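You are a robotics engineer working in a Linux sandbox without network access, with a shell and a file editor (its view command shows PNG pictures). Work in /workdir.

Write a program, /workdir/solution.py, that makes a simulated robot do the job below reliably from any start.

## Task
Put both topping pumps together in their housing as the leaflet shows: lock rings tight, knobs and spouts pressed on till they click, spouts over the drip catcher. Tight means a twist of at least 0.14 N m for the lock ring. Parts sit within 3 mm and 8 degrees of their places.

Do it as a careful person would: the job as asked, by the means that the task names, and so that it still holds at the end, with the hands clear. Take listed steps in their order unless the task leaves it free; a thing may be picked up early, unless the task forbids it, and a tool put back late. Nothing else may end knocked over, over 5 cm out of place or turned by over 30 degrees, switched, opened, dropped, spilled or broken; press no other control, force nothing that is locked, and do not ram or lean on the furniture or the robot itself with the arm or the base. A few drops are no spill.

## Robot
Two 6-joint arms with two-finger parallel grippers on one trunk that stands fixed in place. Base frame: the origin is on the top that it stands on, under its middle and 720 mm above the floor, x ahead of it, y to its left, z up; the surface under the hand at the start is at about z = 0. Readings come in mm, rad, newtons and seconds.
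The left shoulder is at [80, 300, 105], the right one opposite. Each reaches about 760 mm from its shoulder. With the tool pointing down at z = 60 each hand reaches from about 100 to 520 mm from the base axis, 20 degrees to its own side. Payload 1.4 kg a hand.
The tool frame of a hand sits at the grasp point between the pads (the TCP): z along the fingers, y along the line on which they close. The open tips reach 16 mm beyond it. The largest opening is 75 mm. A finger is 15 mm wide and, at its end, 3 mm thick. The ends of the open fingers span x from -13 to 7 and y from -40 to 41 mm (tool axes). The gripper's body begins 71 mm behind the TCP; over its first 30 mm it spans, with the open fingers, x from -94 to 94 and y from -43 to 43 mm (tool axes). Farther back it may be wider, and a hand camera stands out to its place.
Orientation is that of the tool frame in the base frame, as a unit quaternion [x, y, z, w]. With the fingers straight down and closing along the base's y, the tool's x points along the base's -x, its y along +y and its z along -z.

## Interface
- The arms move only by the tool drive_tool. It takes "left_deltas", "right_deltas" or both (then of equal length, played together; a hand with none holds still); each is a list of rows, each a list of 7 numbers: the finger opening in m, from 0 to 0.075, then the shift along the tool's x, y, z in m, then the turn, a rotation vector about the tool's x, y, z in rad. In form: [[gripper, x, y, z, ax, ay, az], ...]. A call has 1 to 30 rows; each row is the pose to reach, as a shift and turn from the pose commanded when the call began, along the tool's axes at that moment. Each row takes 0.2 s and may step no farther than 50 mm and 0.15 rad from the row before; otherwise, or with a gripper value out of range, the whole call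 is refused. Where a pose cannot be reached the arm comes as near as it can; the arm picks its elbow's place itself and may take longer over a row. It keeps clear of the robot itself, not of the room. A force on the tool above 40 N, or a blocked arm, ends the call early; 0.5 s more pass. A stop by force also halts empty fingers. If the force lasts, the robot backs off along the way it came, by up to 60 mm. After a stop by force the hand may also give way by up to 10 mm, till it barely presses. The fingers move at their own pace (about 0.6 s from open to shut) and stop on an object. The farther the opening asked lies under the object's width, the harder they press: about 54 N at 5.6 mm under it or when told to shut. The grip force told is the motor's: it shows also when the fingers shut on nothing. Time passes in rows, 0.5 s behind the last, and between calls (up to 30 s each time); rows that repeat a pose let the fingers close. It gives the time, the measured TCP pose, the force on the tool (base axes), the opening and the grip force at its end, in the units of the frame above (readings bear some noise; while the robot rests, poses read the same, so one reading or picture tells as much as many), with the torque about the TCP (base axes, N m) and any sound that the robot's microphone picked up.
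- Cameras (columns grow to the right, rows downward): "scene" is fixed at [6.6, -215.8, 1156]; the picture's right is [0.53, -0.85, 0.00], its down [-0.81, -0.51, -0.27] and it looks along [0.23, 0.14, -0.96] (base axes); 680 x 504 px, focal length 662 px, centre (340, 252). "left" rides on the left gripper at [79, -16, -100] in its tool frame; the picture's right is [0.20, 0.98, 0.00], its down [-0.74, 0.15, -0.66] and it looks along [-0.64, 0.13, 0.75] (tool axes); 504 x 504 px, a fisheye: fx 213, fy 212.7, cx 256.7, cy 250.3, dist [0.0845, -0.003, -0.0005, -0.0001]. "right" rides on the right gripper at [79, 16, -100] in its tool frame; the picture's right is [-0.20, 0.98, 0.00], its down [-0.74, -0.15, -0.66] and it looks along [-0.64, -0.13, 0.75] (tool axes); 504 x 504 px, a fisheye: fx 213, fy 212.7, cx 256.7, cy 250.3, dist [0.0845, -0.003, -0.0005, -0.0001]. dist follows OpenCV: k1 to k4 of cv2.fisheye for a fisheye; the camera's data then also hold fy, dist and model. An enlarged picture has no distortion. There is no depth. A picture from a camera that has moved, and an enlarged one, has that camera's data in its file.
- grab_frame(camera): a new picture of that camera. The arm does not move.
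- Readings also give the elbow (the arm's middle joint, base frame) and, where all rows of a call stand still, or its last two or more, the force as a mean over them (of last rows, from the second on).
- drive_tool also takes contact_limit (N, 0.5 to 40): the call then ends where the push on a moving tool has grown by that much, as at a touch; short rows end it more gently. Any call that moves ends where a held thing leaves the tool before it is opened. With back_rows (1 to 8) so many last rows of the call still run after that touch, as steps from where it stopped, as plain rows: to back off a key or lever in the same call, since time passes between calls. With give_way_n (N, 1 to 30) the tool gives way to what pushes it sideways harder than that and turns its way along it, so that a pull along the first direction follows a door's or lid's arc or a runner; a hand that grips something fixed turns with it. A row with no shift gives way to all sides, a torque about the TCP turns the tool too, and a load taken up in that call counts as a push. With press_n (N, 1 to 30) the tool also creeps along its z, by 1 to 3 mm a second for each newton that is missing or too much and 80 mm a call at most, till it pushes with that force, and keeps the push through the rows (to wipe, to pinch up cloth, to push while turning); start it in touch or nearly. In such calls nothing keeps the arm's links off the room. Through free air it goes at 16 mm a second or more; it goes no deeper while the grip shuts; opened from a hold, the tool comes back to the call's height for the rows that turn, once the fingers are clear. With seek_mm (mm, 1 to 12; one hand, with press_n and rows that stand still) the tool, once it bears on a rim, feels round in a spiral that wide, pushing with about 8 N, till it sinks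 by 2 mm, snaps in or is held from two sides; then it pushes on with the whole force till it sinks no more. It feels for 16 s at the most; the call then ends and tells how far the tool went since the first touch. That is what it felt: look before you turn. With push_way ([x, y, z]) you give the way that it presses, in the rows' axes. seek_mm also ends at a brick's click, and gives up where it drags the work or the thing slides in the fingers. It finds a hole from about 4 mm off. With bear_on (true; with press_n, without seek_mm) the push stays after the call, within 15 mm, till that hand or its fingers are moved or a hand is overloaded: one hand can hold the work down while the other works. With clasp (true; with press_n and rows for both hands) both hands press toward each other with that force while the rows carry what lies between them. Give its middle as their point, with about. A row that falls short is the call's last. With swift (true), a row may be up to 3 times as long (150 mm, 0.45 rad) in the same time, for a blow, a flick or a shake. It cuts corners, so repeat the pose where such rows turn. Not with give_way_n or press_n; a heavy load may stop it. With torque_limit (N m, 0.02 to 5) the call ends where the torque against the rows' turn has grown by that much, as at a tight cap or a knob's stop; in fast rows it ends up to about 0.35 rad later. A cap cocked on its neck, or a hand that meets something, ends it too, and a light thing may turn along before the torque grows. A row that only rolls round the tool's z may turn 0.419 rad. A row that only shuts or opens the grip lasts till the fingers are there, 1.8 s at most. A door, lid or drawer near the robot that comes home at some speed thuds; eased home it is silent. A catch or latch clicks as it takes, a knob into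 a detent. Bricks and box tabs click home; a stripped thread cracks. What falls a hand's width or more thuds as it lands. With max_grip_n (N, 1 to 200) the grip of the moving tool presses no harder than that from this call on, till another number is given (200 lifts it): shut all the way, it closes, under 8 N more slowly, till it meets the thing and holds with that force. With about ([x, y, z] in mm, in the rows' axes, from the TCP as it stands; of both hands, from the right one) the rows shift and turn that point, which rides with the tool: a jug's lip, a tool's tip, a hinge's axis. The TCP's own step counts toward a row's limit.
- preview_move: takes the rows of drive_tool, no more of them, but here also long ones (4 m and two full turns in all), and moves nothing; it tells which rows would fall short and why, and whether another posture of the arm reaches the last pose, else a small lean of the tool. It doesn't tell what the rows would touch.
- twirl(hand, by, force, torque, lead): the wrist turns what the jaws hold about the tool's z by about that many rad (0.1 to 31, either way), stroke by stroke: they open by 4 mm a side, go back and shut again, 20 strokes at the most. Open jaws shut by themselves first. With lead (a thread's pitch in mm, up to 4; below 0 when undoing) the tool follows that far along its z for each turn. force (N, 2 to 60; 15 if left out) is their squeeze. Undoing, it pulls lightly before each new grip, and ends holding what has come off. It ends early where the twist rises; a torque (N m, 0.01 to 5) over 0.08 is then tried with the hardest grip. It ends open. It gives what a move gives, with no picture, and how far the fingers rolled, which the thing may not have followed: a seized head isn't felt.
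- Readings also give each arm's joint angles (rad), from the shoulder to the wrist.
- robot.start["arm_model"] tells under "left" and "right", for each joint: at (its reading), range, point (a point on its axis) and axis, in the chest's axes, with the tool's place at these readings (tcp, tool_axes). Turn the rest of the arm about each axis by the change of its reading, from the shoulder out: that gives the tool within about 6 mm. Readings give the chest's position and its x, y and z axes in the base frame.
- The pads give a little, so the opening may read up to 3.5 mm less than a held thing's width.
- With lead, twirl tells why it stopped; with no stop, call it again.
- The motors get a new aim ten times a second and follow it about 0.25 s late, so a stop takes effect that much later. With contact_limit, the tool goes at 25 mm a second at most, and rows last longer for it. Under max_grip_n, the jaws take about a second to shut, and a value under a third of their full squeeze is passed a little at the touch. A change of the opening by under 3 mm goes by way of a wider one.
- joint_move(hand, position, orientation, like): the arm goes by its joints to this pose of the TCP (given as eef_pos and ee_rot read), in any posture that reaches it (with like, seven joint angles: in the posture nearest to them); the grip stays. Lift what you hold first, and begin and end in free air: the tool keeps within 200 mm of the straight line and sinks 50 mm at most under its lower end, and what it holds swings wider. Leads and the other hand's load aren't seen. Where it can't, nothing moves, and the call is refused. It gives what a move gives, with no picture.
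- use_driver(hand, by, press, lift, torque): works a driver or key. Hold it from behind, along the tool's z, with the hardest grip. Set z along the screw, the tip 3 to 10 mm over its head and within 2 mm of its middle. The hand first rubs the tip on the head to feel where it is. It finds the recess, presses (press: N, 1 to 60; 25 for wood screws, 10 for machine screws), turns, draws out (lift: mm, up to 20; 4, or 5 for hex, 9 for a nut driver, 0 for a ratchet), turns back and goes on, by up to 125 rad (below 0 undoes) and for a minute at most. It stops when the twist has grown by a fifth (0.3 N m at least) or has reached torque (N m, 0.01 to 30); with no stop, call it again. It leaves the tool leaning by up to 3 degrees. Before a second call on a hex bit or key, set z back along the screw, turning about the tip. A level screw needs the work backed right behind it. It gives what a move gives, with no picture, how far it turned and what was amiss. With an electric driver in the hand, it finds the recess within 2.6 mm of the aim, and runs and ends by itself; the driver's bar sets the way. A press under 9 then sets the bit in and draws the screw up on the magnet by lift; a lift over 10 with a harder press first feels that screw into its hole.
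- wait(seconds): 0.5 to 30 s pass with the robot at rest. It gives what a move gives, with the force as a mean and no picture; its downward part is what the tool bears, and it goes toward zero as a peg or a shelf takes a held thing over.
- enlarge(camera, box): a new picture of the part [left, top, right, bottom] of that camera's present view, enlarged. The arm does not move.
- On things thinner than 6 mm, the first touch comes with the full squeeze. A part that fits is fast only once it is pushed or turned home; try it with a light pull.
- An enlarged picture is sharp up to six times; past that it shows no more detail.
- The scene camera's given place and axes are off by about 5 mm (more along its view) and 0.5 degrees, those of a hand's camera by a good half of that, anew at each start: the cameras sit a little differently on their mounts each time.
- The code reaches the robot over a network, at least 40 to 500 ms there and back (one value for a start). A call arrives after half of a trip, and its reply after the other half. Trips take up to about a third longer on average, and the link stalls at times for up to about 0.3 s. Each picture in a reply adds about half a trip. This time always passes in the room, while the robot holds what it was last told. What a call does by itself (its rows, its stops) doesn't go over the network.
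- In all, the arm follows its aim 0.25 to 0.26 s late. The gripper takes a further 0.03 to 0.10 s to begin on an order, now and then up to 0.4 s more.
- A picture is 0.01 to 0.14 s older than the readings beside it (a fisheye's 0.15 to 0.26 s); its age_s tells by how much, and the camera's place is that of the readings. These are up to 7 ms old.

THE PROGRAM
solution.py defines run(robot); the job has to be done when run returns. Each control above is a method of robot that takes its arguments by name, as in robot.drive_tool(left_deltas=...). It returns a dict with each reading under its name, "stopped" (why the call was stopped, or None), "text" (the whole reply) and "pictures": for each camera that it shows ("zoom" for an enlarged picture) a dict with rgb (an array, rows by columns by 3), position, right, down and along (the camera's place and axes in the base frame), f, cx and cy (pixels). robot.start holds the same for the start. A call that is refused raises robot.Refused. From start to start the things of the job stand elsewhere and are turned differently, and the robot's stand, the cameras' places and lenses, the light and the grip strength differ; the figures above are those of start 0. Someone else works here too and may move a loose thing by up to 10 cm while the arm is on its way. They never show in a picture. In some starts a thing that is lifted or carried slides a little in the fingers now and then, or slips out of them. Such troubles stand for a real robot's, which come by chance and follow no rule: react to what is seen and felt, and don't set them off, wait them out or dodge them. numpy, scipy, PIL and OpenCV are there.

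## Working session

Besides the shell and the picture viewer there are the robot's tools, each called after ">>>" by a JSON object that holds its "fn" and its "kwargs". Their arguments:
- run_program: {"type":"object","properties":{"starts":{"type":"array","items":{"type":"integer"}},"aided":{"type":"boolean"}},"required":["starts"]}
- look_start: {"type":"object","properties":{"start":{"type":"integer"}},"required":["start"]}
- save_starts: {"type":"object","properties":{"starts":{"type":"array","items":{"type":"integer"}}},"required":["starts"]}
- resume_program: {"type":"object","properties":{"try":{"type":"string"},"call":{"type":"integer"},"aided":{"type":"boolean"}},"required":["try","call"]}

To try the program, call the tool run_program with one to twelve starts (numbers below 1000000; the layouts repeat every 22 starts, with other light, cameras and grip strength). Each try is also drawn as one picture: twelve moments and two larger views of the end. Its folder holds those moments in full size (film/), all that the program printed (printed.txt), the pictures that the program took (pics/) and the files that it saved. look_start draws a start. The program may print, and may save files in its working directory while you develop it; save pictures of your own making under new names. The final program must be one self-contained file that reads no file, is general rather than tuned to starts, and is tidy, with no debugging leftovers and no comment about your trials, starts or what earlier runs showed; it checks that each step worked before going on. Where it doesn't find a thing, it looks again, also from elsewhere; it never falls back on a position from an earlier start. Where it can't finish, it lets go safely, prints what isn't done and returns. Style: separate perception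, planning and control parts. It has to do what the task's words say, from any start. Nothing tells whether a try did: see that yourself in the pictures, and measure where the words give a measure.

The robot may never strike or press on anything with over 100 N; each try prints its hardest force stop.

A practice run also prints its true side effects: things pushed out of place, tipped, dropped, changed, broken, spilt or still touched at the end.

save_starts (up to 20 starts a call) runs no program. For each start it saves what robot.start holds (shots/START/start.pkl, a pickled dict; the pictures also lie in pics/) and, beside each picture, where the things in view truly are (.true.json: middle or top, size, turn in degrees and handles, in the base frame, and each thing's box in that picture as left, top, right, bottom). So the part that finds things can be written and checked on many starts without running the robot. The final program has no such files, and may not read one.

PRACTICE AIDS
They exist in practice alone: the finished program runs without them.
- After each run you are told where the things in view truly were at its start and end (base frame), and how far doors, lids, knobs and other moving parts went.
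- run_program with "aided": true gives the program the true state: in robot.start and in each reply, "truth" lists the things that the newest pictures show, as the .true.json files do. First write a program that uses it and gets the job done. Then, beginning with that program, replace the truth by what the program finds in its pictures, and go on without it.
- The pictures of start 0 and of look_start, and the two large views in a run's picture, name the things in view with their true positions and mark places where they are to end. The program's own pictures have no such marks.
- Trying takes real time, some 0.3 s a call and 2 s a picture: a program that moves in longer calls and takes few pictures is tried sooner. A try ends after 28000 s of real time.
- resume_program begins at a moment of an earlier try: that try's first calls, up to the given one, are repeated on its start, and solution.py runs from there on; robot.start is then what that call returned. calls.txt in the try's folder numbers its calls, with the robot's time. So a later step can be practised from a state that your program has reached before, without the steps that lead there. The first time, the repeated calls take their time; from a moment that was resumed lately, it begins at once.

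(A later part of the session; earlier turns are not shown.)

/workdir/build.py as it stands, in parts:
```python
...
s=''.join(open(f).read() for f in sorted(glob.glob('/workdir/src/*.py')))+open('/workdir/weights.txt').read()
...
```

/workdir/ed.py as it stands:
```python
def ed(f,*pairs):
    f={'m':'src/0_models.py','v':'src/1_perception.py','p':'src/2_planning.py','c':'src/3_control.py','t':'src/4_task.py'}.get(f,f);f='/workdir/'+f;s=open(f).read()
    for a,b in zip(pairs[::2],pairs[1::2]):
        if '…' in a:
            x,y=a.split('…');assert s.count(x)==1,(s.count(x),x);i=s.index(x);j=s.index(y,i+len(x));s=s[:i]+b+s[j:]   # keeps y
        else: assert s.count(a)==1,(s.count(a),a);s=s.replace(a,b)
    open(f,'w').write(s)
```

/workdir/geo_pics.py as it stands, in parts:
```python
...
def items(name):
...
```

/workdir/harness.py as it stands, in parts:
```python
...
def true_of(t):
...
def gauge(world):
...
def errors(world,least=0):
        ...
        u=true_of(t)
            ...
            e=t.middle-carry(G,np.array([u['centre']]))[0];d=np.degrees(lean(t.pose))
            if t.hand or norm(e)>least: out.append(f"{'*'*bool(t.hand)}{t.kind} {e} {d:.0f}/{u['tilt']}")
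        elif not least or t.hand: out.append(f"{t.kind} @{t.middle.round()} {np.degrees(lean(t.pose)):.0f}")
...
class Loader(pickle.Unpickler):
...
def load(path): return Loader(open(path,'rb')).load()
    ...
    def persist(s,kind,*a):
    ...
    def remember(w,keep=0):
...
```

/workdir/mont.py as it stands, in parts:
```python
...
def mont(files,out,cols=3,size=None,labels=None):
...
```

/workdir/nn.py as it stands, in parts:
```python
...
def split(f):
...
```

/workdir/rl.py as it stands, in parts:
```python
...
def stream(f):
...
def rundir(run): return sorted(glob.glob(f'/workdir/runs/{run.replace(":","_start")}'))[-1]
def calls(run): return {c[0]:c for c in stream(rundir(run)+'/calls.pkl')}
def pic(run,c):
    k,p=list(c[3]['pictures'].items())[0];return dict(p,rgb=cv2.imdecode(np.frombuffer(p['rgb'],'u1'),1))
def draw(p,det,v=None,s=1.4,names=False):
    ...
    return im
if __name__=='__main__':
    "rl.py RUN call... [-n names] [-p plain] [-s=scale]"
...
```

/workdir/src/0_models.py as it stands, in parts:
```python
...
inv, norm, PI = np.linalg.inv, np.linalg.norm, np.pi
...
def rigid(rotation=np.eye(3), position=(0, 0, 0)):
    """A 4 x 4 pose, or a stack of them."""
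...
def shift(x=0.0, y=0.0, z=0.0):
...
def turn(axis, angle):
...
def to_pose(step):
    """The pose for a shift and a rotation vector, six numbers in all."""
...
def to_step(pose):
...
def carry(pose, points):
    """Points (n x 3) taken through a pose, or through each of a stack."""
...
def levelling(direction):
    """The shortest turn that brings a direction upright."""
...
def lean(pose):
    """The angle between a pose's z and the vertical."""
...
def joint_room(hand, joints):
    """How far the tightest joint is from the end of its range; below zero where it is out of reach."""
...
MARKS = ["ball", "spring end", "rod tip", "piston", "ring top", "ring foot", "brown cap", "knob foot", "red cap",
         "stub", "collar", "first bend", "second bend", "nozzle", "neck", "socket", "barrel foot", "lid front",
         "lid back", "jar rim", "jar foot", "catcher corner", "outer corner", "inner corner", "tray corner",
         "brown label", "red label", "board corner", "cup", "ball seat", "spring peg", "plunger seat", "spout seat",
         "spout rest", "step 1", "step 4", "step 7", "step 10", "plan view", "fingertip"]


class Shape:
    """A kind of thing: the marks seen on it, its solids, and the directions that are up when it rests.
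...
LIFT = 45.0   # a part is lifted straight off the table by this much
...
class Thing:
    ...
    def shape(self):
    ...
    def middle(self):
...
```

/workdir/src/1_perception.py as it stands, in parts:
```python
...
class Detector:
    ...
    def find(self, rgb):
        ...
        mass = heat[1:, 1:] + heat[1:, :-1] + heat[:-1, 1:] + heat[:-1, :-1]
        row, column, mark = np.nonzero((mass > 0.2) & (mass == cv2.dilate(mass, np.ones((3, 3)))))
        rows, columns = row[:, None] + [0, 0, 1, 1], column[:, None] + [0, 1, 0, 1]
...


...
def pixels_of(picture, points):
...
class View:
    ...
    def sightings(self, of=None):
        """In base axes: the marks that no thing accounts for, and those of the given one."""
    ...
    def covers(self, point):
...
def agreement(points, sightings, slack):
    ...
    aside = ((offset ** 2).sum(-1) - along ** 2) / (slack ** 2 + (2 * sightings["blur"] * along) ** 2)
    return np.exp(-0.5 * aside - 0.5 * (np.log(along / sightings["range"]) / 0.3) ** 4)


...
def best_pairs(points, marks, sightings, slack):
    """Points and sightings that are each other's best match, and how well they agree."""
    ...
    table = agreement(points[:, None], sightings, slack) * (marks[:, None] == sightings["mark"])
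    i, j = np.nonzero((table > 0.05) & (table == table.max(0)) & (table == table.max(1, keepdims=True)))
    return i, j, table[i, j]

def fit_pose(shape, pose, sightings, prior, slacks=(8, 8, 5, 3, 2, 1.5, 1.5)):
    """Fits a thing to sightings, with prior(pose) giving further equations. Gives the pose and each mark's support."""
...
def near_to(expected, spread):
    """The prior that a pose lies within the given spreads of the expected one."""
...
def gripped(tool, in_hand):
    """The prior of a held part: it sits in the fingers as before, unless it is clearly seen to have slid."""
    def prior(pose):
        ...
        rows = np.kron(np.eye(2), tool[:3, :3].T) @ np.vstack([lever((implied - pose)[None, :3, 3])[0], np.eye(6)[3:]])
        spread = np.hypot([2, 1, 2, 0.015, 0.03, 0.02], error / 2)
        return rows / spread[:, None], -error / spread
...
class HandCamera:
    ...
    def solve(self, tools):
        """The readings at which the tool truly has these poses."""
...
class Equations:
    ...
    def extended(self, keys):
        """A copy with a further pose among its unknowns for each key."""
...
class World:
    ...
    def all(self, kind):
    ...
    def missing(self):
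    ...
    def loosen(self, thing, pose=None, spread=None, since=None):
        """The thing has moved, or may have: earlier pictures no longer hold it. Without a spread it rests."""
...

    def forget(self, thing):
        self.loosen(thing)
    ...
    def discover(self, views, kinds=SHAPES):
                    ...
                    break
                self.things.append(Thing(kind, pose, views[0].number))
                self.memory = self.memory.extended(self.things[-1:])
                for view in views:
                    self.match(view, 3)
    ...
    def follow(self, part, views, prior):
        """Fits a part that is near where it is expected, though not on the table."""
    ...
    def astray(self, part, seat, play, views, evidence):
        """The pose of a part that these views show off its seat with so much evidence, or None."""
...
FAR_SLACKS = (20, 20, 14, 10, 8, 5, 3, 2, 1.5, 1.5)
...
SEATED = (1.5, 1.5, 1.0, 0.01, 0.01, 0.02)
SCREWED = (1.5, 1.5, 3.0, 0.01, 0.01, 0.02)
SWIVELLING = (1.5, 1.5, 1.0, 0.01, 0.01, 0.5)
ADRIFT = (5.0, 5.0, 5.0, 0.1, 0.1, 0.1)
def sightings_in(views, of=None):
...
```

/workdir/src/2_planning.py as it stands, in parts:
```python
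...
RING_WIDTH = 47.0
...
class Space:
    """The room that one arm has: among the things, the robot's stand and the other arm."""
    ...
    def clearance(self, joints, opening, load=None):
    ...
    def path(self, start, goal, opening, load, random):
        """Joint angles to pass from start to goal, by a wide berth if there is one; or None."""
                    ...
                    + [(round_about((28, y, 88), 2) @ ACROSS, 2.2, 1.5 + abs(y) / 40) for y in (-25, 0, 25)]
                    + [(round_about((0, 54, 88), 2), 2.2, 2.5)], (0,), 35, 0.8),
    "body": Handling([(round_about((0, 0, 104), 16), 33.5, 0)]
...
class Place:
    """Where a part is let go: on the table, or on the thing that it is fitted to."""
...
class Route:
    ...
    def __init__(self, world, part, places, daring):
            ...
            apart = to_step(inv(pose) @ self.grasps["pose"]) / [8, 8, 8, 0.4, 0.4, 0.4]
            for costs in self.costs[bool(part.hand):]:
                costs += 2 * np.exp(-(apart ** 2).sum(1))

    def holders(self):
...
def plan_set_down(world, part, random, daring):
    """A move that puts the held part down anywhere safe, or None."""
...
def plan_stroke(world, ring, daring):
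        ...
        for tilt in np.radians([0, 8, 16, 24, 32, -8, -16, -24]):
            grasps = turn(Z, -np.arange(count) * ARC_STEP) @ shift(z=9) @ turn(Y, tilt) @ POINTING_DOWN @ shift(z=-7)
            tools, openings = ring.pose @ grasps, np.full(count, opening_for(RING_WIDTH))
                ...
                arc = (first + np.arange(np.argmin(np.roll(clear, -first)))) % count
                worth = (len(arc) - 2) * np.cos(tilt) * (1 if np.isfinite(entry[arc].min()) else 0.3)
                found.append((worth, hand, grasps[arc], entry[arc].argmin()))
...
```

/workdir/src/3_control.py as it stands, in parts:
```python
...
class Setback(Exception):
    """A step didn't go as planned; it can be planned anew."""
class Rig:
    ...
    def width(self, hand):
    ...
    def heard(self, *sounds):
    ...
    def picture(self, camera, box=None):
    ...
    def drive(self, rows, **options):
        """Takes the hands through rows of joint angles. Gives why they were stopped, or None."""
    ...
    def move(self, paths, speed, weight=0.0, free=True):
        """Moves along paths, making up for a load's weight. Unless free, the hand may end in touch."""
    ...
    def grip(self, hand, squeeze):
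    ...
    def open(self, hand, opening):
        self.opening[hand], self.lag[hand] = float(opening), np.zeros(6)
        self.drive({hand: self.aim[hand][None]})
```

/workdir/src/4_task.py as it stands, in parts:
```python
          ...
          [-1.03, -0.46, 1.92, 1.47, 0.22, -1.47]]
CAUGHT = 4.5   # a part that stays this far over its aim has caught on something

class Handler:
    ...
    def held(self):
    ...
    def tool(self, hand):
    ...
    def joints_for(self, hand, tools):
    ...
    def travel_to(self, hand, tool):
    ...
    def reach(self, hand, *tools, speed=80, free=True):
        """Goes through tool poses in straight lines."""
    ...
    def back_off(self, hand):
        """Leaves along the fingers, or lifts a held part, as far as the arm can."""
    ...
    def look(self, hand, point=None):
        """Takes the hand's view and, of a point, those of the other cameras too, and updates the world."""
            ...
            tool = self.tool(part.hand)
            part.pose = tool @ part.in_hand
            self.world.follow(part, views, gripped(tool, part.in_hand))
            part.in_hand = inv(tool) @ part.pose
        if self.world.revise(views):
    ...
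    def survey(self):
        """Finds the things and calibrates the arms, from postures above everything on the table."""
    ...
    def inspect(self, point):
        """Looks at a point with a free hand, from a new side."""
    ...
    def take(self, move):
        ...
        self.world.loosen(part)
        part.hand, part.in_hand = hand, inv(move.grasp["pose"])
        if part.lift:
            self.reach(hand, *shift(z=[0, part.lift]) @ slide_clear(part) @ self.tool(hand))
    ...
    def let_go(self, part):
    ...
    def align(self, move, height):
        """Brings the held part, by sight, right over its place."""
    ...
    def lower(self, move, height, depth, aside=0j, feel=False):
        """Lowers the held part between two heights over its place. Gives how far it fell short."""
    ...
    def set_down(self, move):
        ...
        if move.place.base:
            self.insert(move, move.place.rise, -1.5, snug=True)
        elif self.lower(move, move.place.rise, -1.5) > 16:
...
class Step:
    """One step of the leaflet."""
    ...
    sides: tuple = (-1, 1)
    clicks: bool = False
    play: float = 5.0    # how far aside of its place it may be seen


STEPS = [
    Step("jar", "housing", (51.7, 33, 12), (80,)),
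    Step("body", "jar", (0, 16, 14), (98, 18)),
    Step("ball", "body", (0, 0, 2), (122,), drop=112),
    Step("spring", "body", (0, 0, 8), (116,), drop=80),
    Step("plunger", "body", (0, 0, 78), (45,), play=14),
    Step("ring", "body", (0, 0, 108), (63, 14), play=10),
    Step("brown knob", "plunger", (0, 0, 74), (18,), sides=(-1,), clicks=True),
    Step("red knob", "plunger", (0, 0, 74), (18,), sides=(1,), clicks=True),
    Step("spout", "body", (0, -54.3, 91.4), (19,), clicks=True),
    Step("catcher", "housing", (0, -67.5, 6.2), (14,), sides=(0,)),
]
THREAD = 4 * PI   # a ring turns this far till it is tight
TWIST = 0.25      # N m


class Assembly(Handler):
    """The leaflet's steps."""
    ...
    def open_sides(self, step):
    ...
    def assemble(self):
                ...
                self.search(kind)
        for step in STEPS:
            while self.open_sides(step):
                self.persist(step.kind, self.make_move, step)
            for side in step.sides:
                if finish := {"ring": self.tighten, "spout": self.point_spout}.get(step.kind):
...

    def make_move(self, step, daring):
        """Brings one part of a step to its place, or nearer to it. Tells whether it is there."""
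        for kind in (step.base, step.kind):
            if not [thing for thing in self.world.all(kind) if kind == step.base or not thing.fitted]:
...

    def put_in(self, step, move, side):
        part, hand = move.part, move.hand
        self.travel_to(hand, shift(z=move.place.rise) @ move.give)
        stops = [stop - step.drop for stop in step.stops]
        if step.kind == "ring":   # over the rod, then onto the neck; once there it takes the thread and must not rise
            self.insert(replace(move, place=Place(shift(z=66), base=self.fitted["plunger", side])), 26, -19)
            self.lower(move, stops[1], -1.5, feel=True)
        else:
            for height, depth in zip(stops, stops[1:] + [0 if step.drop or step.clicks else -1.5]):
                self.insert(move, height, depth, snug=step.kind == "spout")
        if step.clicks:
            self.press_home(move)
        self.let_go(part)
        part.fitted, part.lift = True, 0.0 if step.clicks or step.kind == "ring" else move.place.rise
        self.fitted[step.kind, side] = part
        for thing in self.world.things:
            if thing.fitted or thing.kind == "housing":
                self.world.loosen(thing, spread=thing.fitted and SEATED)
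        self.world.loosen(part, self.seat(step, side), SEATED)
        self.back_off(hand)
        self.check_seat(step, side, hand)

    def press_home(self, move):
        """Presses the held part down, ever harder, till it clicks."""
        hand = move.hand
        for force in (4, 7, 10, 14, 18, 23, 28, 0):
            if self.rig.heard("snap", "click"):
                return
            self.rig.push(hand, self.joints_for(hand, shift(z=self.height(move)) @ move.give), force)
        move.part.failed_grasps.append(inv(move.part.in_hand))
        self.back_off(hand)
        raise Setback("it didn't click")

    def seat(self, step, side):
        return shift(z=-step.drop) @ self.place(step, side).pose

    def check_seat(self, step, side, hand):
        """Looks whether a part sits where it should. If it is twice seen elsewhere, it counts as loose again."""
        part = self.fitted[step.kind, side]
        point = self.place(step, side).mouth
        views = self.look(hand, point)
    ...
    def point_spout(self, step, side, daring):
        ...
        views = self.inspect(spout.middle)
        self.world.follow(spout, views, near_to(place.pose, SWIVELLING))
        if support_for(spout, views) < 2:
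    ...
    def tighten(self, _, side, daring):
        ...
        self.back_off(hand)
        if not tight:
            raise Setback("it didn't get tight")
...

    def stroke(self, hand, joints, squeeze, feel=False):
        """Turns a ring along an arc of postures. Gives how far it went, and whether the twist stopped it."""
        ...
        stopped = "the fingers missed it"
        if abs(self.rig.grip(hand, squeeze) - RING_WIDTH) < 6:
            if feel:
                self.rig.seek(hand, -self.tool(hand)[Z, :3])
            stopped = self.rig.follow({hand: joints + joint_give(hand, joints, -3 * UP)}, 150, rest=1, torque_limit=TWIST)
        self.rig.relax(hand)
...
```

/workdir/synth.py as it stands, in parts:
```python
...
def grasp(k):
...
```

View /tmp/m.png

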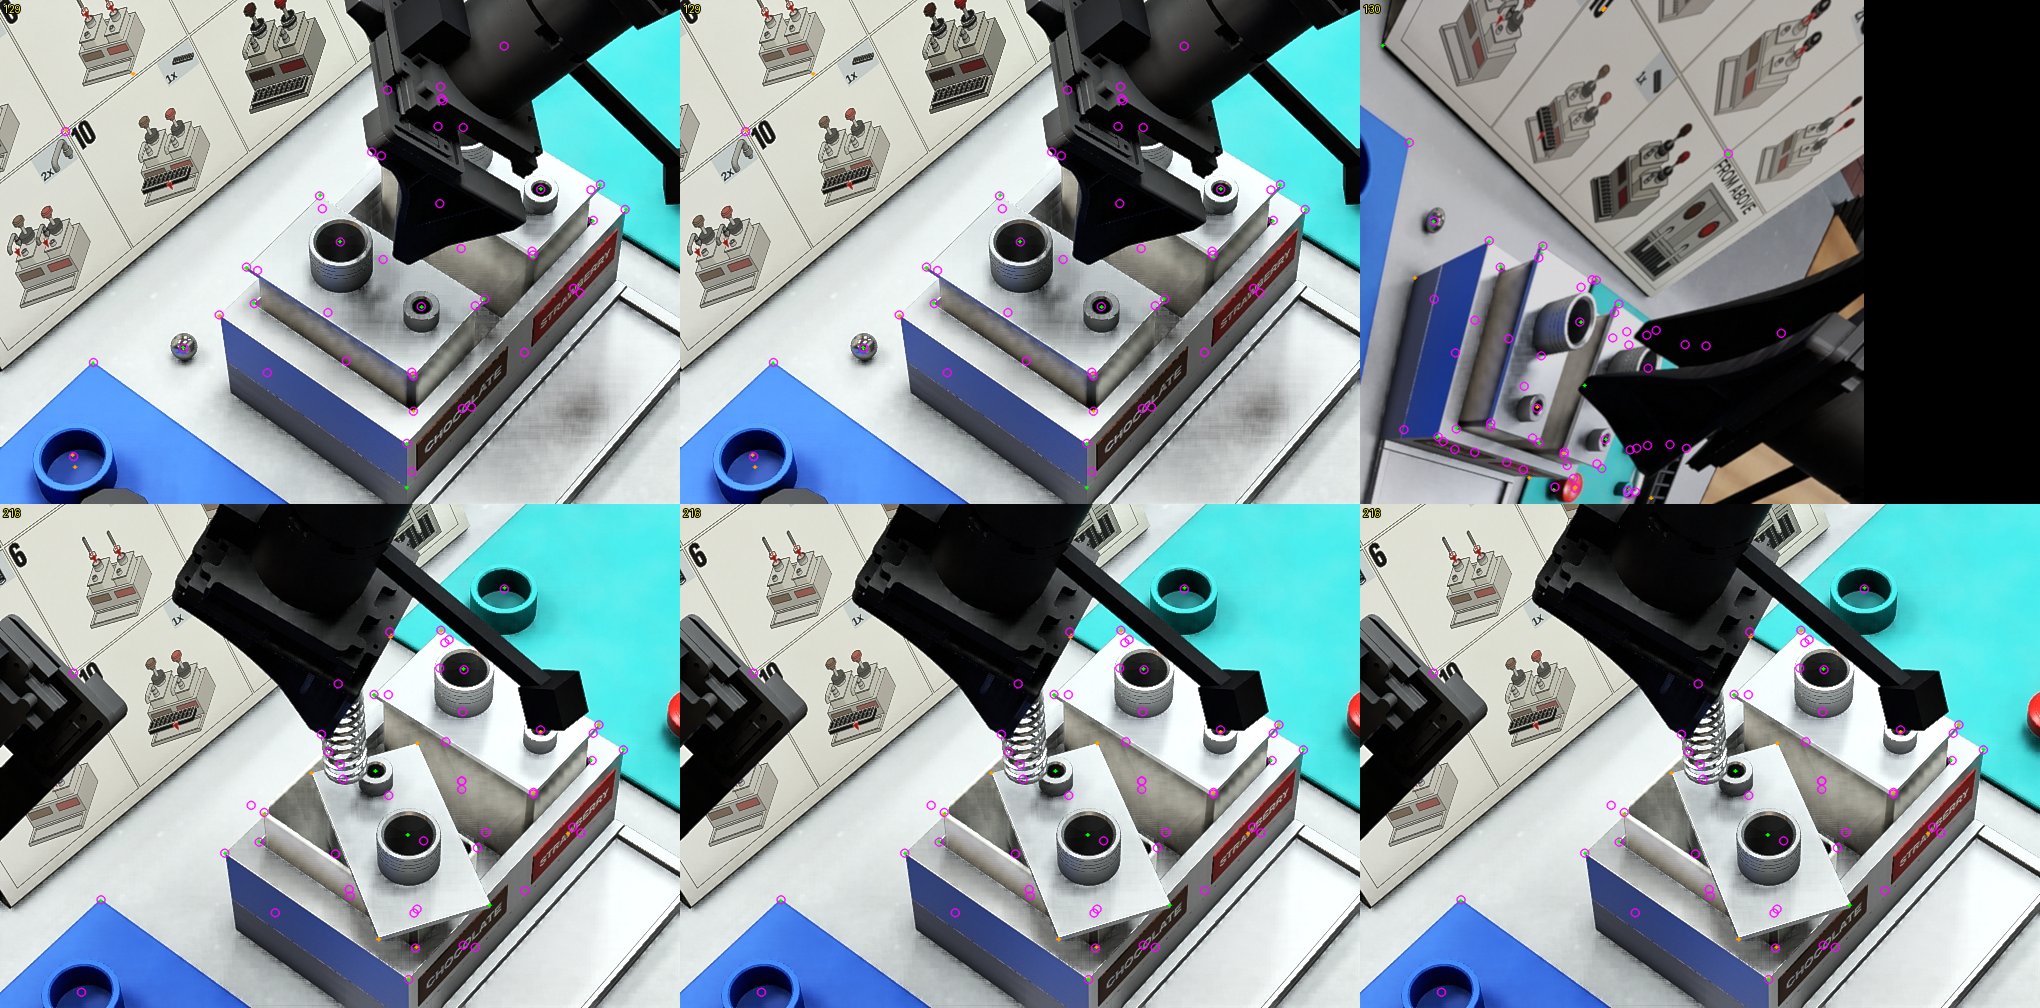

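```bash
cd /workdir && cat > e.py <<'E'
from ed import ed
ed('m','''"step 10", "plan view", "fingertip"]
''','''"step 10", "plan view", "fingertip"]
# How poorly the size of each mark tells its distance; a corner looks much the same from near and far.
RANGE_DOUBT = np.array([0.65 if {"corner", "lid", "jar"} & set(name.split()) else 0.35 for name in MARKS])
''')
ed('v','(mass > 0.2) &','(mass > 0.1) &',
'/ 0.3) ** 4)','/ RANGE_DOUBT[sightings["mark"]]) ** 4)',
'''    i, j = np.nonzero((table > 0.05) & (table == table.max(0)) & (table == table.max(1, keepdims=True)))
''','''    merit = table * np.sqrt(sightings["trust"])
    i, j = np.nonzero((table > 0.05) & (merit == merit.max(0)) & (merit == merit.max(1, keepdims=True)))
''',
'[2, 1, 2, 0.015, 0.03, 0.02]','[1.6, 1, 1.6, 0.015, 0.045, 0.02]',
'''    def forget(self, thing):''','''    def admit(self, thing):
        self.things.append(thing)
        self.memory = self.memory.extended([thing])

    def forget(self, thing):''',
'''                self.things.append(Thing(kind, pose, views[0].number))
                self.memory = self.memory.extended(self.things[-1:])
''','''                self.admit(Thing(kind, pose, views[0].number))
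''',
'    def follow(self, part, views, prior):…        for view in views:\n            i, j, _ = best_pairs(carry(part.pose',
'''    def follow(self, part, views, guesses):
        """Fits a part that isn't on the table. Each guess is a pose and a prior; the first is the expected one."""
        seen = sightings_in(views, part)
        part.pose, support = fit_pose(part.shape, guesses[0][0], seen, guesses[0][1], (4, 4, 3, 2, 1.5, 1.5))
        to_beat = 1.3 * support.sum() + 0.8
        for pose, prior in guesses:
            pose, support = fit_pose(part.shape, pose, seen, prior, FAR_SLACKS)
            if support.sum() > to_beat:
                part.pose, to_beat = pose, 1.1 * support.sum()
''')
ed('p','''            for costs in self.costs[bool(part.hand):]:
                costs += 2 * np.exp(-(apart ** 2).sum(1))
''','''            for place, costs in zip(self.places, self.costs):
                if place.base or (place is self.places[0] and not part.hand):
                    costs += 3 * np.exp(-(apart ** 2).sum(1))
''','2.2, 2.5)], (0,), 35, 0.8)','2.2, 2.5)], (0,), 50, 0.8)')
ed('c','''        self.opening[hand], self.lag[hand] = float(opening), np.zeros(6)
        self.drive({hand: self.aim[hand][None]})
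''','''        """Opens the fingers, but only as far as they go without pressing on anything."""
        self.opening[hand], self.lag[hand] = float(opening), np.zeros(6)
        self.drive({hand: self.aim[hand][None]})
        if self.width(hand) < opening - 5:
            self.opening[hand] = max(self.width(hand) - 3.5, 0.0)
            self.drive({hand: self.aim[hand][None]})
''')
ed('t','''            part.pose = tool @ part.in_hand
            self.world.follow(part, views, gripped(tool, part.in_hand))
''','''            grips = shift(z=6) @ turn(Y, np.array([0, 0.25, -0.25, 0.5, -0.5, 0.8, -0.8])) @ shift(z=-6) @ part.in_hand
            self.world.follow(part, views, [(tool @ grip, gripped(tool, grip)) for grip in grips])
''',
'''        part.hand, part.in_hand = hand, inv(move.grasp["pose"])
''','''        amiss = to_step(inv(self.tool(hand)) @ move.take) * [1, 0, 1, 0, 1, 0]   # the pads set the rest right
        part.hand, part.in_hand = hand, to_pose(amiss) @ inv(move.grasp["pose"])
''',
'    def insert(self, move, height, depth, snug=False):…    def set_down',
'''    def withdraw(self, move, height):
        self.reach(move.hand, shift(z=height - self.height(move)) @ self.tool(move.hand))

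    def insert(self, move, height, depth, feel_from=len(ASIDES)):
        """Lowers the held part into or onto something. Where it catches, it is tried a little aside,
        and from a given attempt on it feels round for the hole."""
        for attempt, aside in enumerate(ASIDES):
            if self.lower(move, height, depth, aside, feel=attempt >= feel_from) < CAUGHT or self.rig.heard("snap"):
                return
            self.withdraw(move, height)
        move.part.failed_grasps.append(inv(move.part.in_hand))
        raise Setback("it didn't go in")

''',
'-1.5, snug=True)','-1.5, feel_from=0)',
'CAUGHT = 4.5 ','ASIDES = (0j, 0j, 1.8 + 0j, -0.9 + 1.6j, -0.9 - 1.6j, -3 + 0j, 1.5 + 2.6j, 1.5 - 2.6j)\nCAUGHT = 4.5 ',
'''    clicks: bool = False
''','''    clicks: bool = False
    feel_from: int = len(ASIDES)   # the first attempt that feels round; a long part would swivel in the fingers
''',
'STEPS = […THREAD = 4',
'''STEPS = [
    Step("jar", "housing", (51.7, 33, 12), (80,)),
    BODIES := Step("body", "jar", (0, 16, 14), (98, 18), feel_from=1),
    Step("ball", "body", (0, 0, 2), (126,), drop=120),
    Step("spring", "body", (0, 0, 8), (116,), drop=84),
    Step("plunger", "body", (0, 0, 78), (46,), play=14),
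    Step("ring", "body", (0, 0, 108), (63, 14), play=10),
    Step("brown knob", "plunger", (0, 0, 74), (18,), sides=(-1,), clicks=True, feel_from=2),
    Step("red knob", "plunger", (0, 0, 74), (18,), sides=(1,), clicks=True, feel_from=2),
    SPOUTS := Step("spout", "body", (0, -54.3, 91.4), (19,), clicks=True, feel_from=0),
    Step("catcher", "housing", (0, -67.5, 6.2), (14,), sides=(0,)),
]
# A jar's way into the housing, in legs. Each point: outward, toward the leading end, upward, tilt.
JAR_WAY = [[(-6, -6, 77, 0.13), (-6, -6, 63, 0.13)], [(-6, 5, 62, 0.13), (-6, 5, 59, 0)],
           [(-3, 2, 45, 0), (4, 0, 36, 0), (4, 0, 13, 0)], [(0, 0, -1.5, 0)]]
''',
'TWIST = 0.25      # N m','TWISTS = (0.25, 0.4)   # N m: it is tight when it withstands both, one after the other',
'''        for step in STEPS:
            while self.open_sides(step):
                self.persist(step.kind, self.make_move, step)
''','''        for step in STEPS + [SPOUTS]:   # the catcher goes in under the spouts, so they are checked again
            while self.open_sides(step) or (self.open_sides(BODIES) and (BODIES.kind, 1) in self.done):
                self.persist(step.kind, self.make_move)
''',
'''    def make_move(self, step, daring):
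        """Brings one part of a step to its place, or nearer to it. Tells whether it is there."""
''','''    def make_move(self, daring):
        """Brings a part of the first open step to its place, or nearer to it. Tells whether it is there."""
        step = next(filter(self.open_sides, STEPS))
        if self.held and self.held.kind != step.kind:
            self.put_aside(daring)
''',
'    def put_in(self, step, move, side):…    def press_home',
'''    def put_in(self, step, move, side):
        part, hand = move.part, move.hand
        self.travel_to(hand, shift(z=move.place.rise) @ move.give)
        try:
            {"jar": self.slip_in, "ring": self.thread_on, "catcher": self.rub_in}.get(step.kind, self.push_in)(step, move)
        except Setback:
            self.check_seat(BODIES, side, self.look(hand, move.place.mouth))
            raise
        self.let_go(part)
        part.fitted, part.lift = True, 0.0 if step.clicks or step.kind == "ring" else move.place.rise
        self.fitted[step.kind, side] = part
        self.world.forget(part)
        self.reckon_fitted()
        self.back_off(hand)
        views = self.look(hand, move.place.mouth)
        for checked in {step.kind: step, BODIES.kind: BODIES}.values():
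            self.check_seat(checked, side, views)

    def reckon_fitted(self):
        """All that is in the housing may have shifted a little; what has just gone in is expected at its seat."""
        self.world.loosen(self.world.all("housing")[0])
        for step in STEPS:
            for side in set(step.sides) - set(self.open_sides(step)):
                part, seat = self.fitted[step.kind, side], self.seat(step, side)
                if part not in self.world.things:
                    part.pose = seat
                    self.world.admit(part)
                elif step.kind in ("jar", "body"):
                    part.pose = rigid((levelling(part.pose[:3, Z]) @ part.pose)[:3, :3], [*part.pose[:2, 3], seat[Z, 3]])
                self.world.loosen(part, spread=SEATED)

    def push_in(self, step, move):
        stops = [stop - step.drop for stop in step.stops]
        for height, depth in zip(stops, stops[1:] + [0 if step.drop or step.clicks else -1.5]):
            self.insert(move, height, depth, step.feel_from)
        if step.clicks:
            self.press_home(move)

    def slip_in(self, _, move):
        """Lowers a jar with one end leading, and lets the housing's walls guide it."""
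        hand, place, space = move.hand, move.place, Space(self.world, move.hand)
        outward = np.sign(place.offset[X, 3])

        def tools(leg, end):
            x, y, z, tilt = np.transpose(leg)
            edge = place.pose @ shift(y=55 * end)
            return edge @ shift(outward * x, end * y, z) @ turn(X, -end * tilt) @ inv(edge) @ move.give

        def ease(end):
            joints = space.model.solve(tools(JAR_WAY[0] + JAR_WAY[1], end))
            room = joint_room(hand, joints).min()
            return min(room, space.clearance(joints, move.part.width).min() / 150) if room > 0 else room

        for end in sorted((-1, 1), key=ease, reverse=True) * 2:
            self.align(move, place.rise)
            if ease(end) < 0:
                continue
            for leg in JAR_WAY:
                way = tools(leg, end)
                self.reach(hand, *way, speed=30, free=False)
                if self.tool(hand)[Z, 3] > way[-1, Z, 3] + CAUGHT + 2 * (leg is JAR_WAY[-1]):
                    break
            else:
                return
            self.withdraw(move, place.rise)
        move.part.failed_grasps.append(inv(move.part.in_hand))
        raise Setback("it didn't go in")

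    def thread_on(self, step, move):
        """Brings a ring over the rod and onto the neck. Once there it takes the thread and must not rise again."""
        plunger = min(self.world.all("plunger"), key=lambda thing: norm(thing.middle - move.place.mouth))
        self.insert(replace(move, place=Place(shift(z=66), base=plunger)), 26, -19, feel_from=2)
        self.lower(move, step.stops[1], -1.5, feel=True)

    def rub_in(self, step, move):
        """Sets the catcher down and slides it round, so that no edge stays on the tray's rim."""
        if self.lower(move, step.stops[0], -1.5) > 2 * CAUGHT:
            move.part.failed_grasps.append(inv(move.part.in_hand))
            self.withdraw(move, step.stops[0])
            raise Setback("it didn't go in")
        round_trip = np.r_[0, 3, [6] * 9, 3, 0] * np.exp(1j * np.arange(13) * PI / 4)
        self.reach(move.hand, *shift(round_trip.real, round_trip.imag, -3) @ move.give, speed=20, free=False)

''',
'    def check_seat(self, step, side, hand):…    def point_spout',
'''    def check_seat(self, step, side, views):
        """Looks whether a part sits where it should. If it is twice seen elsewhere, it counts as loose again."""
        if not (part := self.fitted.get((step.kind, side))):
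            return
        for needed in (1.0, 2.0):
            pose = self.world.astray(part, self.seat(step, side), step.play, views, needed)
            if pose is None:
                return
            if needed < 2:
                views = views + self.inspect(pose[:3, 3])
        nearby = norm((pose - self.seat(step, side))[:3, 3]) < 12 + 0.9 * part.shape.radius and lean(pose) < 0.5
        if part.lift or not nearby:
            del self.fitted[step.kind, side]
            part.fitted, part.lift = False, part.lift if nearby else LIFT
            self.world.loosen(part, pose, nearby and ADRIFT)
            for (kind, its_side), rider in self.fitted.items():
                if step is BODIES and its_side == side and kind != "jar":
                    self.world.forget(rider)
            raise Setback(f"the {part.kind} doesn't sit in its place")

''',
'self.world.follow(spout, views, near_to(place.pose, SWIVELLING))','self.world.follow(spout, views, [(spout.pose @ turn(Z, yaw), near_to(place.pose, SWIVELLING))\n                                         for yaw in (0, 0.5, -0.5, 1, -1)])',
'        self.reach(hand, ring.pose @ arc[entry])…        self.swing(hand, joints, entry)',
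'''        halfway = self.fitted["body", side].pose @ shift(z=105)
        arc = rigid(ring.pose[:3, :3], halfway[:3, 3]) @ arc
        self.reach(hand, arc[entry])
        joints, proofs = self.joints_for(hand, arc), 0
        self.world.remember()
        self.world.loosen(ring, halfway, SCREWED)
        for _ in range(24):
            spinning = ring.screwed > 1.4 * THREAD   # then it lies on the neck without having taken the thread
            turned, resisted = self.stroke(hand, joints, TWISTS[proofs], feel=spinning)
            ring.screwed = ring.screwed * (resisted or not spinning) + turned
            proofs = proofs + 1 if resisted and turned < 0.5 else 0
            if proofs == len(TWISTS):
                if ring.screwed > 0.7 * THREAD:
                    break
                ring.screwed, proofs = max(0, ring.screwed - self.stroke(hand, joints[::-1], 1.0)[0]), 0   # cocked
''',
'        if not tight:','        if proofs < len(TWISTS):',
'def stroke(self, hand, joints, squeeze, feel=False):','def stroke(self, hand, joints, twist, feel=False):',
'self.rig.grip(hand, squeeze) - RING_WIDTH','self.rig.grip(hand, min(150 * twist, 54)) - RING_WIDTH',
'torque_limit=TWIST)','torque_limit=twist)',
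'    def clear_hands(self, daring):…        return all(',
'''    def put_aside(self, daring):
        if not (move := plan_set_down(self.world, self.held, self.random, daring)):
            raise Setback("there is no room to set it down")
        self.set_down(move)

    def clear_hands(self, daring):
        """Sets down what is held and takes both hands away."""
        if self.held:
            self.put_aside(daring)
''')
ed('p','POINTING_DOWN @ shift(z=-7)','POINTING_DOWN @ shift(z=-5)','worth = (len(arc) - 2) * np.cos(tilt) *','worth = (min(len(arc), 22) - 2) * (1 - abs(tilt)) *')
E
python3 e.py && python3 build.py && ls t_*.py && cat stub.py build.py
```

```text
sol.py 503824
t_cal.py
t_cal2.py
t_g2.py
t_g3.py
t_g4.py
t_g5.py
t_g6.py
t_g7.py
t_goal.py
t_guard.py
t_k.py
t_path.py
t_plan.py
t_servo.py
t_tmp.py
t_tta.py
import os,sys
os.environ['OPENBLAS_NUM_THREADS']='1'
sys.path.insert(0,'/workdir')
from harness import run
"build.py [weights.npy] -> sol.py (whole program)"
import sys,glob,lzma,base64,os,numpy as np,textwrap
if len(sys.argv)>1:
    import nn
    out=b'';P=nn.split(np.load(sys.argv[1]));del P[24];k=float(sys.argv[2]) if len(sys.argv)>2 else 7
    for i,(w,b) in enumerate(P):
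        fine=k*(5 if i in(0,23,24,25) else 2.5 if i in(1,2,3,20,21,22) else 1);s=np.maximum(np.sqrt((w*w).mean(0))/fine,abs(w).max(0)/127).astype('<f4')+1e-12
        out+=s.tobytes()+b.astype('<f4').tobytes()+np.round(w/s).astype('i1').tobytes()
    t=base64.b64encode(lzma.compress(out,filters=[dict(id=lzma.FILTER_LZMA2,preset=9,lc=0,lp=0,pb=0,dict_size=1<<20)])).decode()
    open('/workdir/weights.txt','w').write('# The detector\'s weights, layer by layer: scales and biases as floats, then the weights as bytes.\nWEIGHTS = """\n'+'\n'.join(t[i:i+120] for i in range(0,len(t),120))+'\n"""\n')
s=''.join(open(f).read() for f in sorted(glob.glob('/workdir/src/*.py')))+open('/workdir/weights.txt').read()
open('/workdir/sol.py','w').write(s);print('sol.py',len(s))
```

```bash
cd /workdir && cat > e.py <<'E'
from ed import ed
ed('t','        for step in STEPS + [SPOUTS]:…                self.persist(step.kind, self.make_move)','''        for count, step in enumerate(STEPS + [SPOUTS], 1):   # the catcher passes the spouts, so they are checked again
            while any(map(self.open_sides, STEPS[:count])):
''','''        halfway = self.fitted["body", side].pose @ shift(z=105)
        arc = rigid(ring.pose[:3, :3], halfway[:3, 3]) @ arc
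        self.reach(hand, arc[entry])
        joints, proofs = self.joints_for(hand, arc), 0
''','''        halfway = shift(z=105 + (self.fitted["body", side].pose - ring.pose)[Z, 3]) @ ring.pose
        self.reach(hand, halfway @ arc[entry])
        joints, proofs = self.joints_for(hand, halfway @ arc), 0
''')
E
python3 e.py && python3 build.py && cat > t_survey.py <<'E'
"t_survey.py RUN:START...: replays the survey offline; prints errors over 3 mm / 5 deg against the truth"
from rl import *
import sol,harness,time
from sol import *
class Fake:
    Refused=KeyError
    def __init__(s,C): s.C=C;s.n=0;s.start=C[0][3]
    def __getattr__(s,name):
        def call(**kw):
            s.n+=1
            while s.C[s.n][1]!=name: s.n+=1
            r=dict(s.C[s.n][3]);r['pictures']={k:dict(p,rgb=cv2.imdecode(np.frombuffer(p['rgb'],'u1'),1)) for k,p in r['pictures'].items()};return r
        return call
def replay(run):
    C={}
    for c in stream(rundir(run)+'/calls.pkl'):
        C[c[0]]=c
        if c[0]>40: break
    job=Assembly(Fake(C));job.survey();T=[]
    for n in range(job.rig.robot.n,-1,-1):
        for u in C[n][3].get('truth') or []:
            if u['name'] in harness.NAME.values() and not any(u['name']==t['name'] and norm(np.subtract(u['centre'],t['centre']))<15 for t in T): T.append(u)
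    return job,T
if __name__=='__main__':
  for run in sys.argv[1:]:
    t0=time.process_time();job,T=replay(run);harness.W=type('W',(),dict(truth=T));G=harness.gauge(job.world);out=[];E=[]
    for t in job.world.things:
        if t.kind not in harness.NAME: continue
        u=harness.true_of(t)
        if not u: out.append(f'FALSE? {t.kind} {t.middle.round()}');continue
        T=[x for x in T if x is not u];e=t.middle-carry(G,np.array([u['centre']]))[0];d=np.degrees(lean(t.pose));E.append(norm(e))
        if norm(e)>3.5 or t.kind!='ball' and min(abs(d-u['tilt']),abs(180-d-u['tilt']) if t.kind=='spring' else 99)>5: out.append(f"{t.kind} {e} {d:.0f}/{u['tilt']}")
    print(run,f'{time.process_time()-t0:.0f}s rms {np.median(E):.2f}','; '.join(out),job.world.missing(),[(u['name'],u['centre'],u['tilt']) for u in T],flush=True)
E
python3 t_survey.py 017:44 017:61 017:75 017:80 016:53 016:55 016:58 016:64
```

```text
sol.py 503785
017:44 46s rms 1.71 ring [-2.1 -2.7 -1.7] 0/12; FALSE? red knob [ 224. -163.   20.]; FALSE? spout [457. -68.   8.]; catcher [-1.1 -3.4 -0.6] 0/0 [] []
017:61 41s rms 2.62 spring [-2.2  3.6  0.2] 0/0; brown knob [ 1.1  4.3 -0.7] 0/0; FALSE? red knob [ 214. -558.   13.]; spout [-0.7  4.5 -1. ] 89/90; catcher [ 0.  -4.2 -0.7] 0/0 ['spout'] []
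017:75 52s rms 1.75 spring [-2.3 -4.2  0.2] 0/0; plunger [ 1.7 -3.2 -0.1] 0/0; FALSE? red knob [ 278. -415.   20.]; FALSE? spout [ 325. -563.   16.] [] []
017:80 40s rms 1.69 ring [ 3.9  1.8 -4. ] 0/14; spout [-1.6  3.2  0.1] 95/96; catcher [-1.1 -4.  -0.7] 0/0 [] []
016:53 45s rms 1.63 spring [-2.3 -2.9  0.2] 0/0; FALSE? spout [ 323. -564.   16.] [] []
016:55 55s rms 1.97 plunger [30.3 -0.3 32.9] 0/96; FALSE? spout [ 131. -394.    8.] [] []
016:58 43s rms 1.78 ring [1.2 1.  2.4] 0/14; FALSE? red knob [ 354. -270.   21.]; FALSE? spout [ 147. -108.    8.]; catcher [-1.8 -3.2 -0.3] 0/0 [] []
016:64 43s rms 2.00 ring [-1.9 -0.6  2.1] 0/14; FALSE? brown knob [ 322. -173.   20.]; FALSE? spout [ 154. -271.    9.]; spout [-0.1 -0.6 -4.6] 96/98 ['red knob'] [('pump jar', [507.0, 454.0, 50.0], 0), ('pump knob', [253.0, 289.0, 21.0], 0)]
```

```bash
cd /workdir && cat layouts.py; python3 layouts.py | sed -n '1p;12p;15p;21p' | cut -c1-900; ls shots | tr '\n' ' '
```

```text
import json,glob,numpy as np,os,pickle
def load():
    L={}
    for d in glob.glob('/workdir/shots/*'):
        i=int(d.split('/')[-1])
        for f in glob.glob(d+'/pics/*.true.json'):
            for t in json.load(open(f))['things']:
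                l=L.setdefault(i%22,[])
                if not any(t['name']==u['name'] and np.linalg.norm(np.subtract(t['centre'],u['centre']))<12 for u in l): l.append(t)
    return L
if __name__=='__main__':
    L=load()
    sh={'pump housing':'H','drip catcher':'C','pump jar':'J','pump body':'B','valve ball':'o','return spring':'S','plunger':'P','lock ring':'R','pump knob':'K','spout':'T'}
    for i in sorted(L):
        l=sorted(L[i],key=lambda t:list(sh).index(t['name']) if t['name'] in sh else 99)
        s=pickle.load(open(f'shots/{i if i!=2 else 24}/start.pkl','rb'))
        print(i,len(l),' '.join(f"{sh.get(t['name'],t['name'])}({t['centre'][0]:.0f},{t['centre'][1]:.0f},{t['centre'][2]:.0f}"+(f" y{t['yaw']:.0f}" if t['name'] in('pump housing',) else '')+(f" T{t['tilt']}" if t['tilt'] and t['name']!='valve ball' else '')+')' for t in l), '|',np.round(s['left_eef_pos']),np.round(s['right_eef_pos']))
0 16 H(303,-25,41 y-90) C(252,-493,10) J(433,378,55 T5) J(418,-366,58) B(371,237,65) B(387,-208,65) o(266,233,16) o(512,-180,8) S(464,7,35) S(92,26,35) P(280,187,50) P(282,-207,50) R(70,130,9) R(181,-359,14 T12) K(453,70,13) T(184,233,9 T78) | [398. 296. 126.] [ 399. -298.  126.]
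11 16 H(303,-125,41 y-90) C(317,-628,10) J(372,223,58) J(387,-460,58) B(517,261,57) B(542,-435,57) o(65,-99,8) o(144,-25,8) S(453,-122,35) S(384,-286,43) P(287,68,50) P(126,-290,9 T96) R(450,-43,9) R(448,-195,9) K(103,83,13) T(381,73,16 T96) | [399. 297. 123.] [ 398. -297.  120.]
14 18 H(298,70,41 y171) C(172,-400,10) J(233,494,50) J(531,-242,50) B(413,272,65) B(413,-122,65) o(149,210,8) o(450,148,8) S(447,46,35) S(145,71,35) P(295,304,50) P(455,-3,42) R(489,376,14 T14) R(296,-102,17) K(126,424,13) K(353,-266,21) T(246,336,16 T96) T(145,-108,8 T96) | [397. 297. 132.] [ 397. -297.  121.]
20 16 H(303,25,41 y-90) C(247,-415,10) J(435,413,55 T6) J(495,-339,56 T7) B(413,222,65) B(424,-131,65) o(138,113,8) o(569,-244,8) S(209,421,35) S(467,13,35) P(362,315,50) P(23,-144,42) R(311,489,9) R(195,-119,14 T14) K(253,289,21) T(298,161,14 T98) | [398. 297. 114.] [ 398. -297.  121.]
0 1 10 11 12 13 14 15 16 17 18 19 20 21 22 23 24 25 26 27 28 29 3 30 31 32 33 34 35 36 37 38 39 4 5 6 7 8 9 
```

```bash
cd /workdir && cat > t_near.py <<'E'
"t_near.py RUN x y z [radius]: survey crops round a point, with sightings"
from t_survey import *
from mont import mont
def cached(run):
    f='/tmp/sv'+run.replace(':','_')+'.pkl'
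    if not os.path.exists(f) or os.path.getmtime(f)<os.path.getmtime('/workdir/weights.txt'):
        job,T=replay(run);pickle.dump((job.world,T),open(f,'wb'))
    return pickle.load(open(f,'rb'))
if __name__=='__main__':
  ims=[]
  for a in sys.argv[1:]:
    run,*p=a.split(',');p=np.array(p,float);w,T=cached(run);k=0
    for v in sorted(w.views,key=lambda v:norm(v.pose[:3,3]-p)/v.picture['f']):
        if v.covers(p) and k<8:
            k+=1;x=carry(inv(v.pose),p[None])[0];c=pixels_of(v.picture,x);s=norm(x)/v.picture['f']*1.5;im=cv2.warpAffine(v.picture['rgb'],np.c_[s*np.eye(2),110-s*c],(220,220),flags=cv2.INTER_CUBIC)
            for d,q in zip(v.seen,(pixels_of(v.picture,v.seen['ray'])-c)*s+110):
                if (abs(q-110)<75).all(): q=tuple(q.astype(int).tolist());cv2.circle(im,q,1,(0,255,0),-1);cv2.putText(im,f"{d['mark']}:{d['trust']*9.9:.0f}",q,0,.33,(255,0,255))
            ims.append(im)
  mont(ims,'/tmp/m.png',8)
E
python3 t_near.py 016:64,253,289,21 016:55,126,-290,9 016:58,489,376,14
```

```text
(no output)
```

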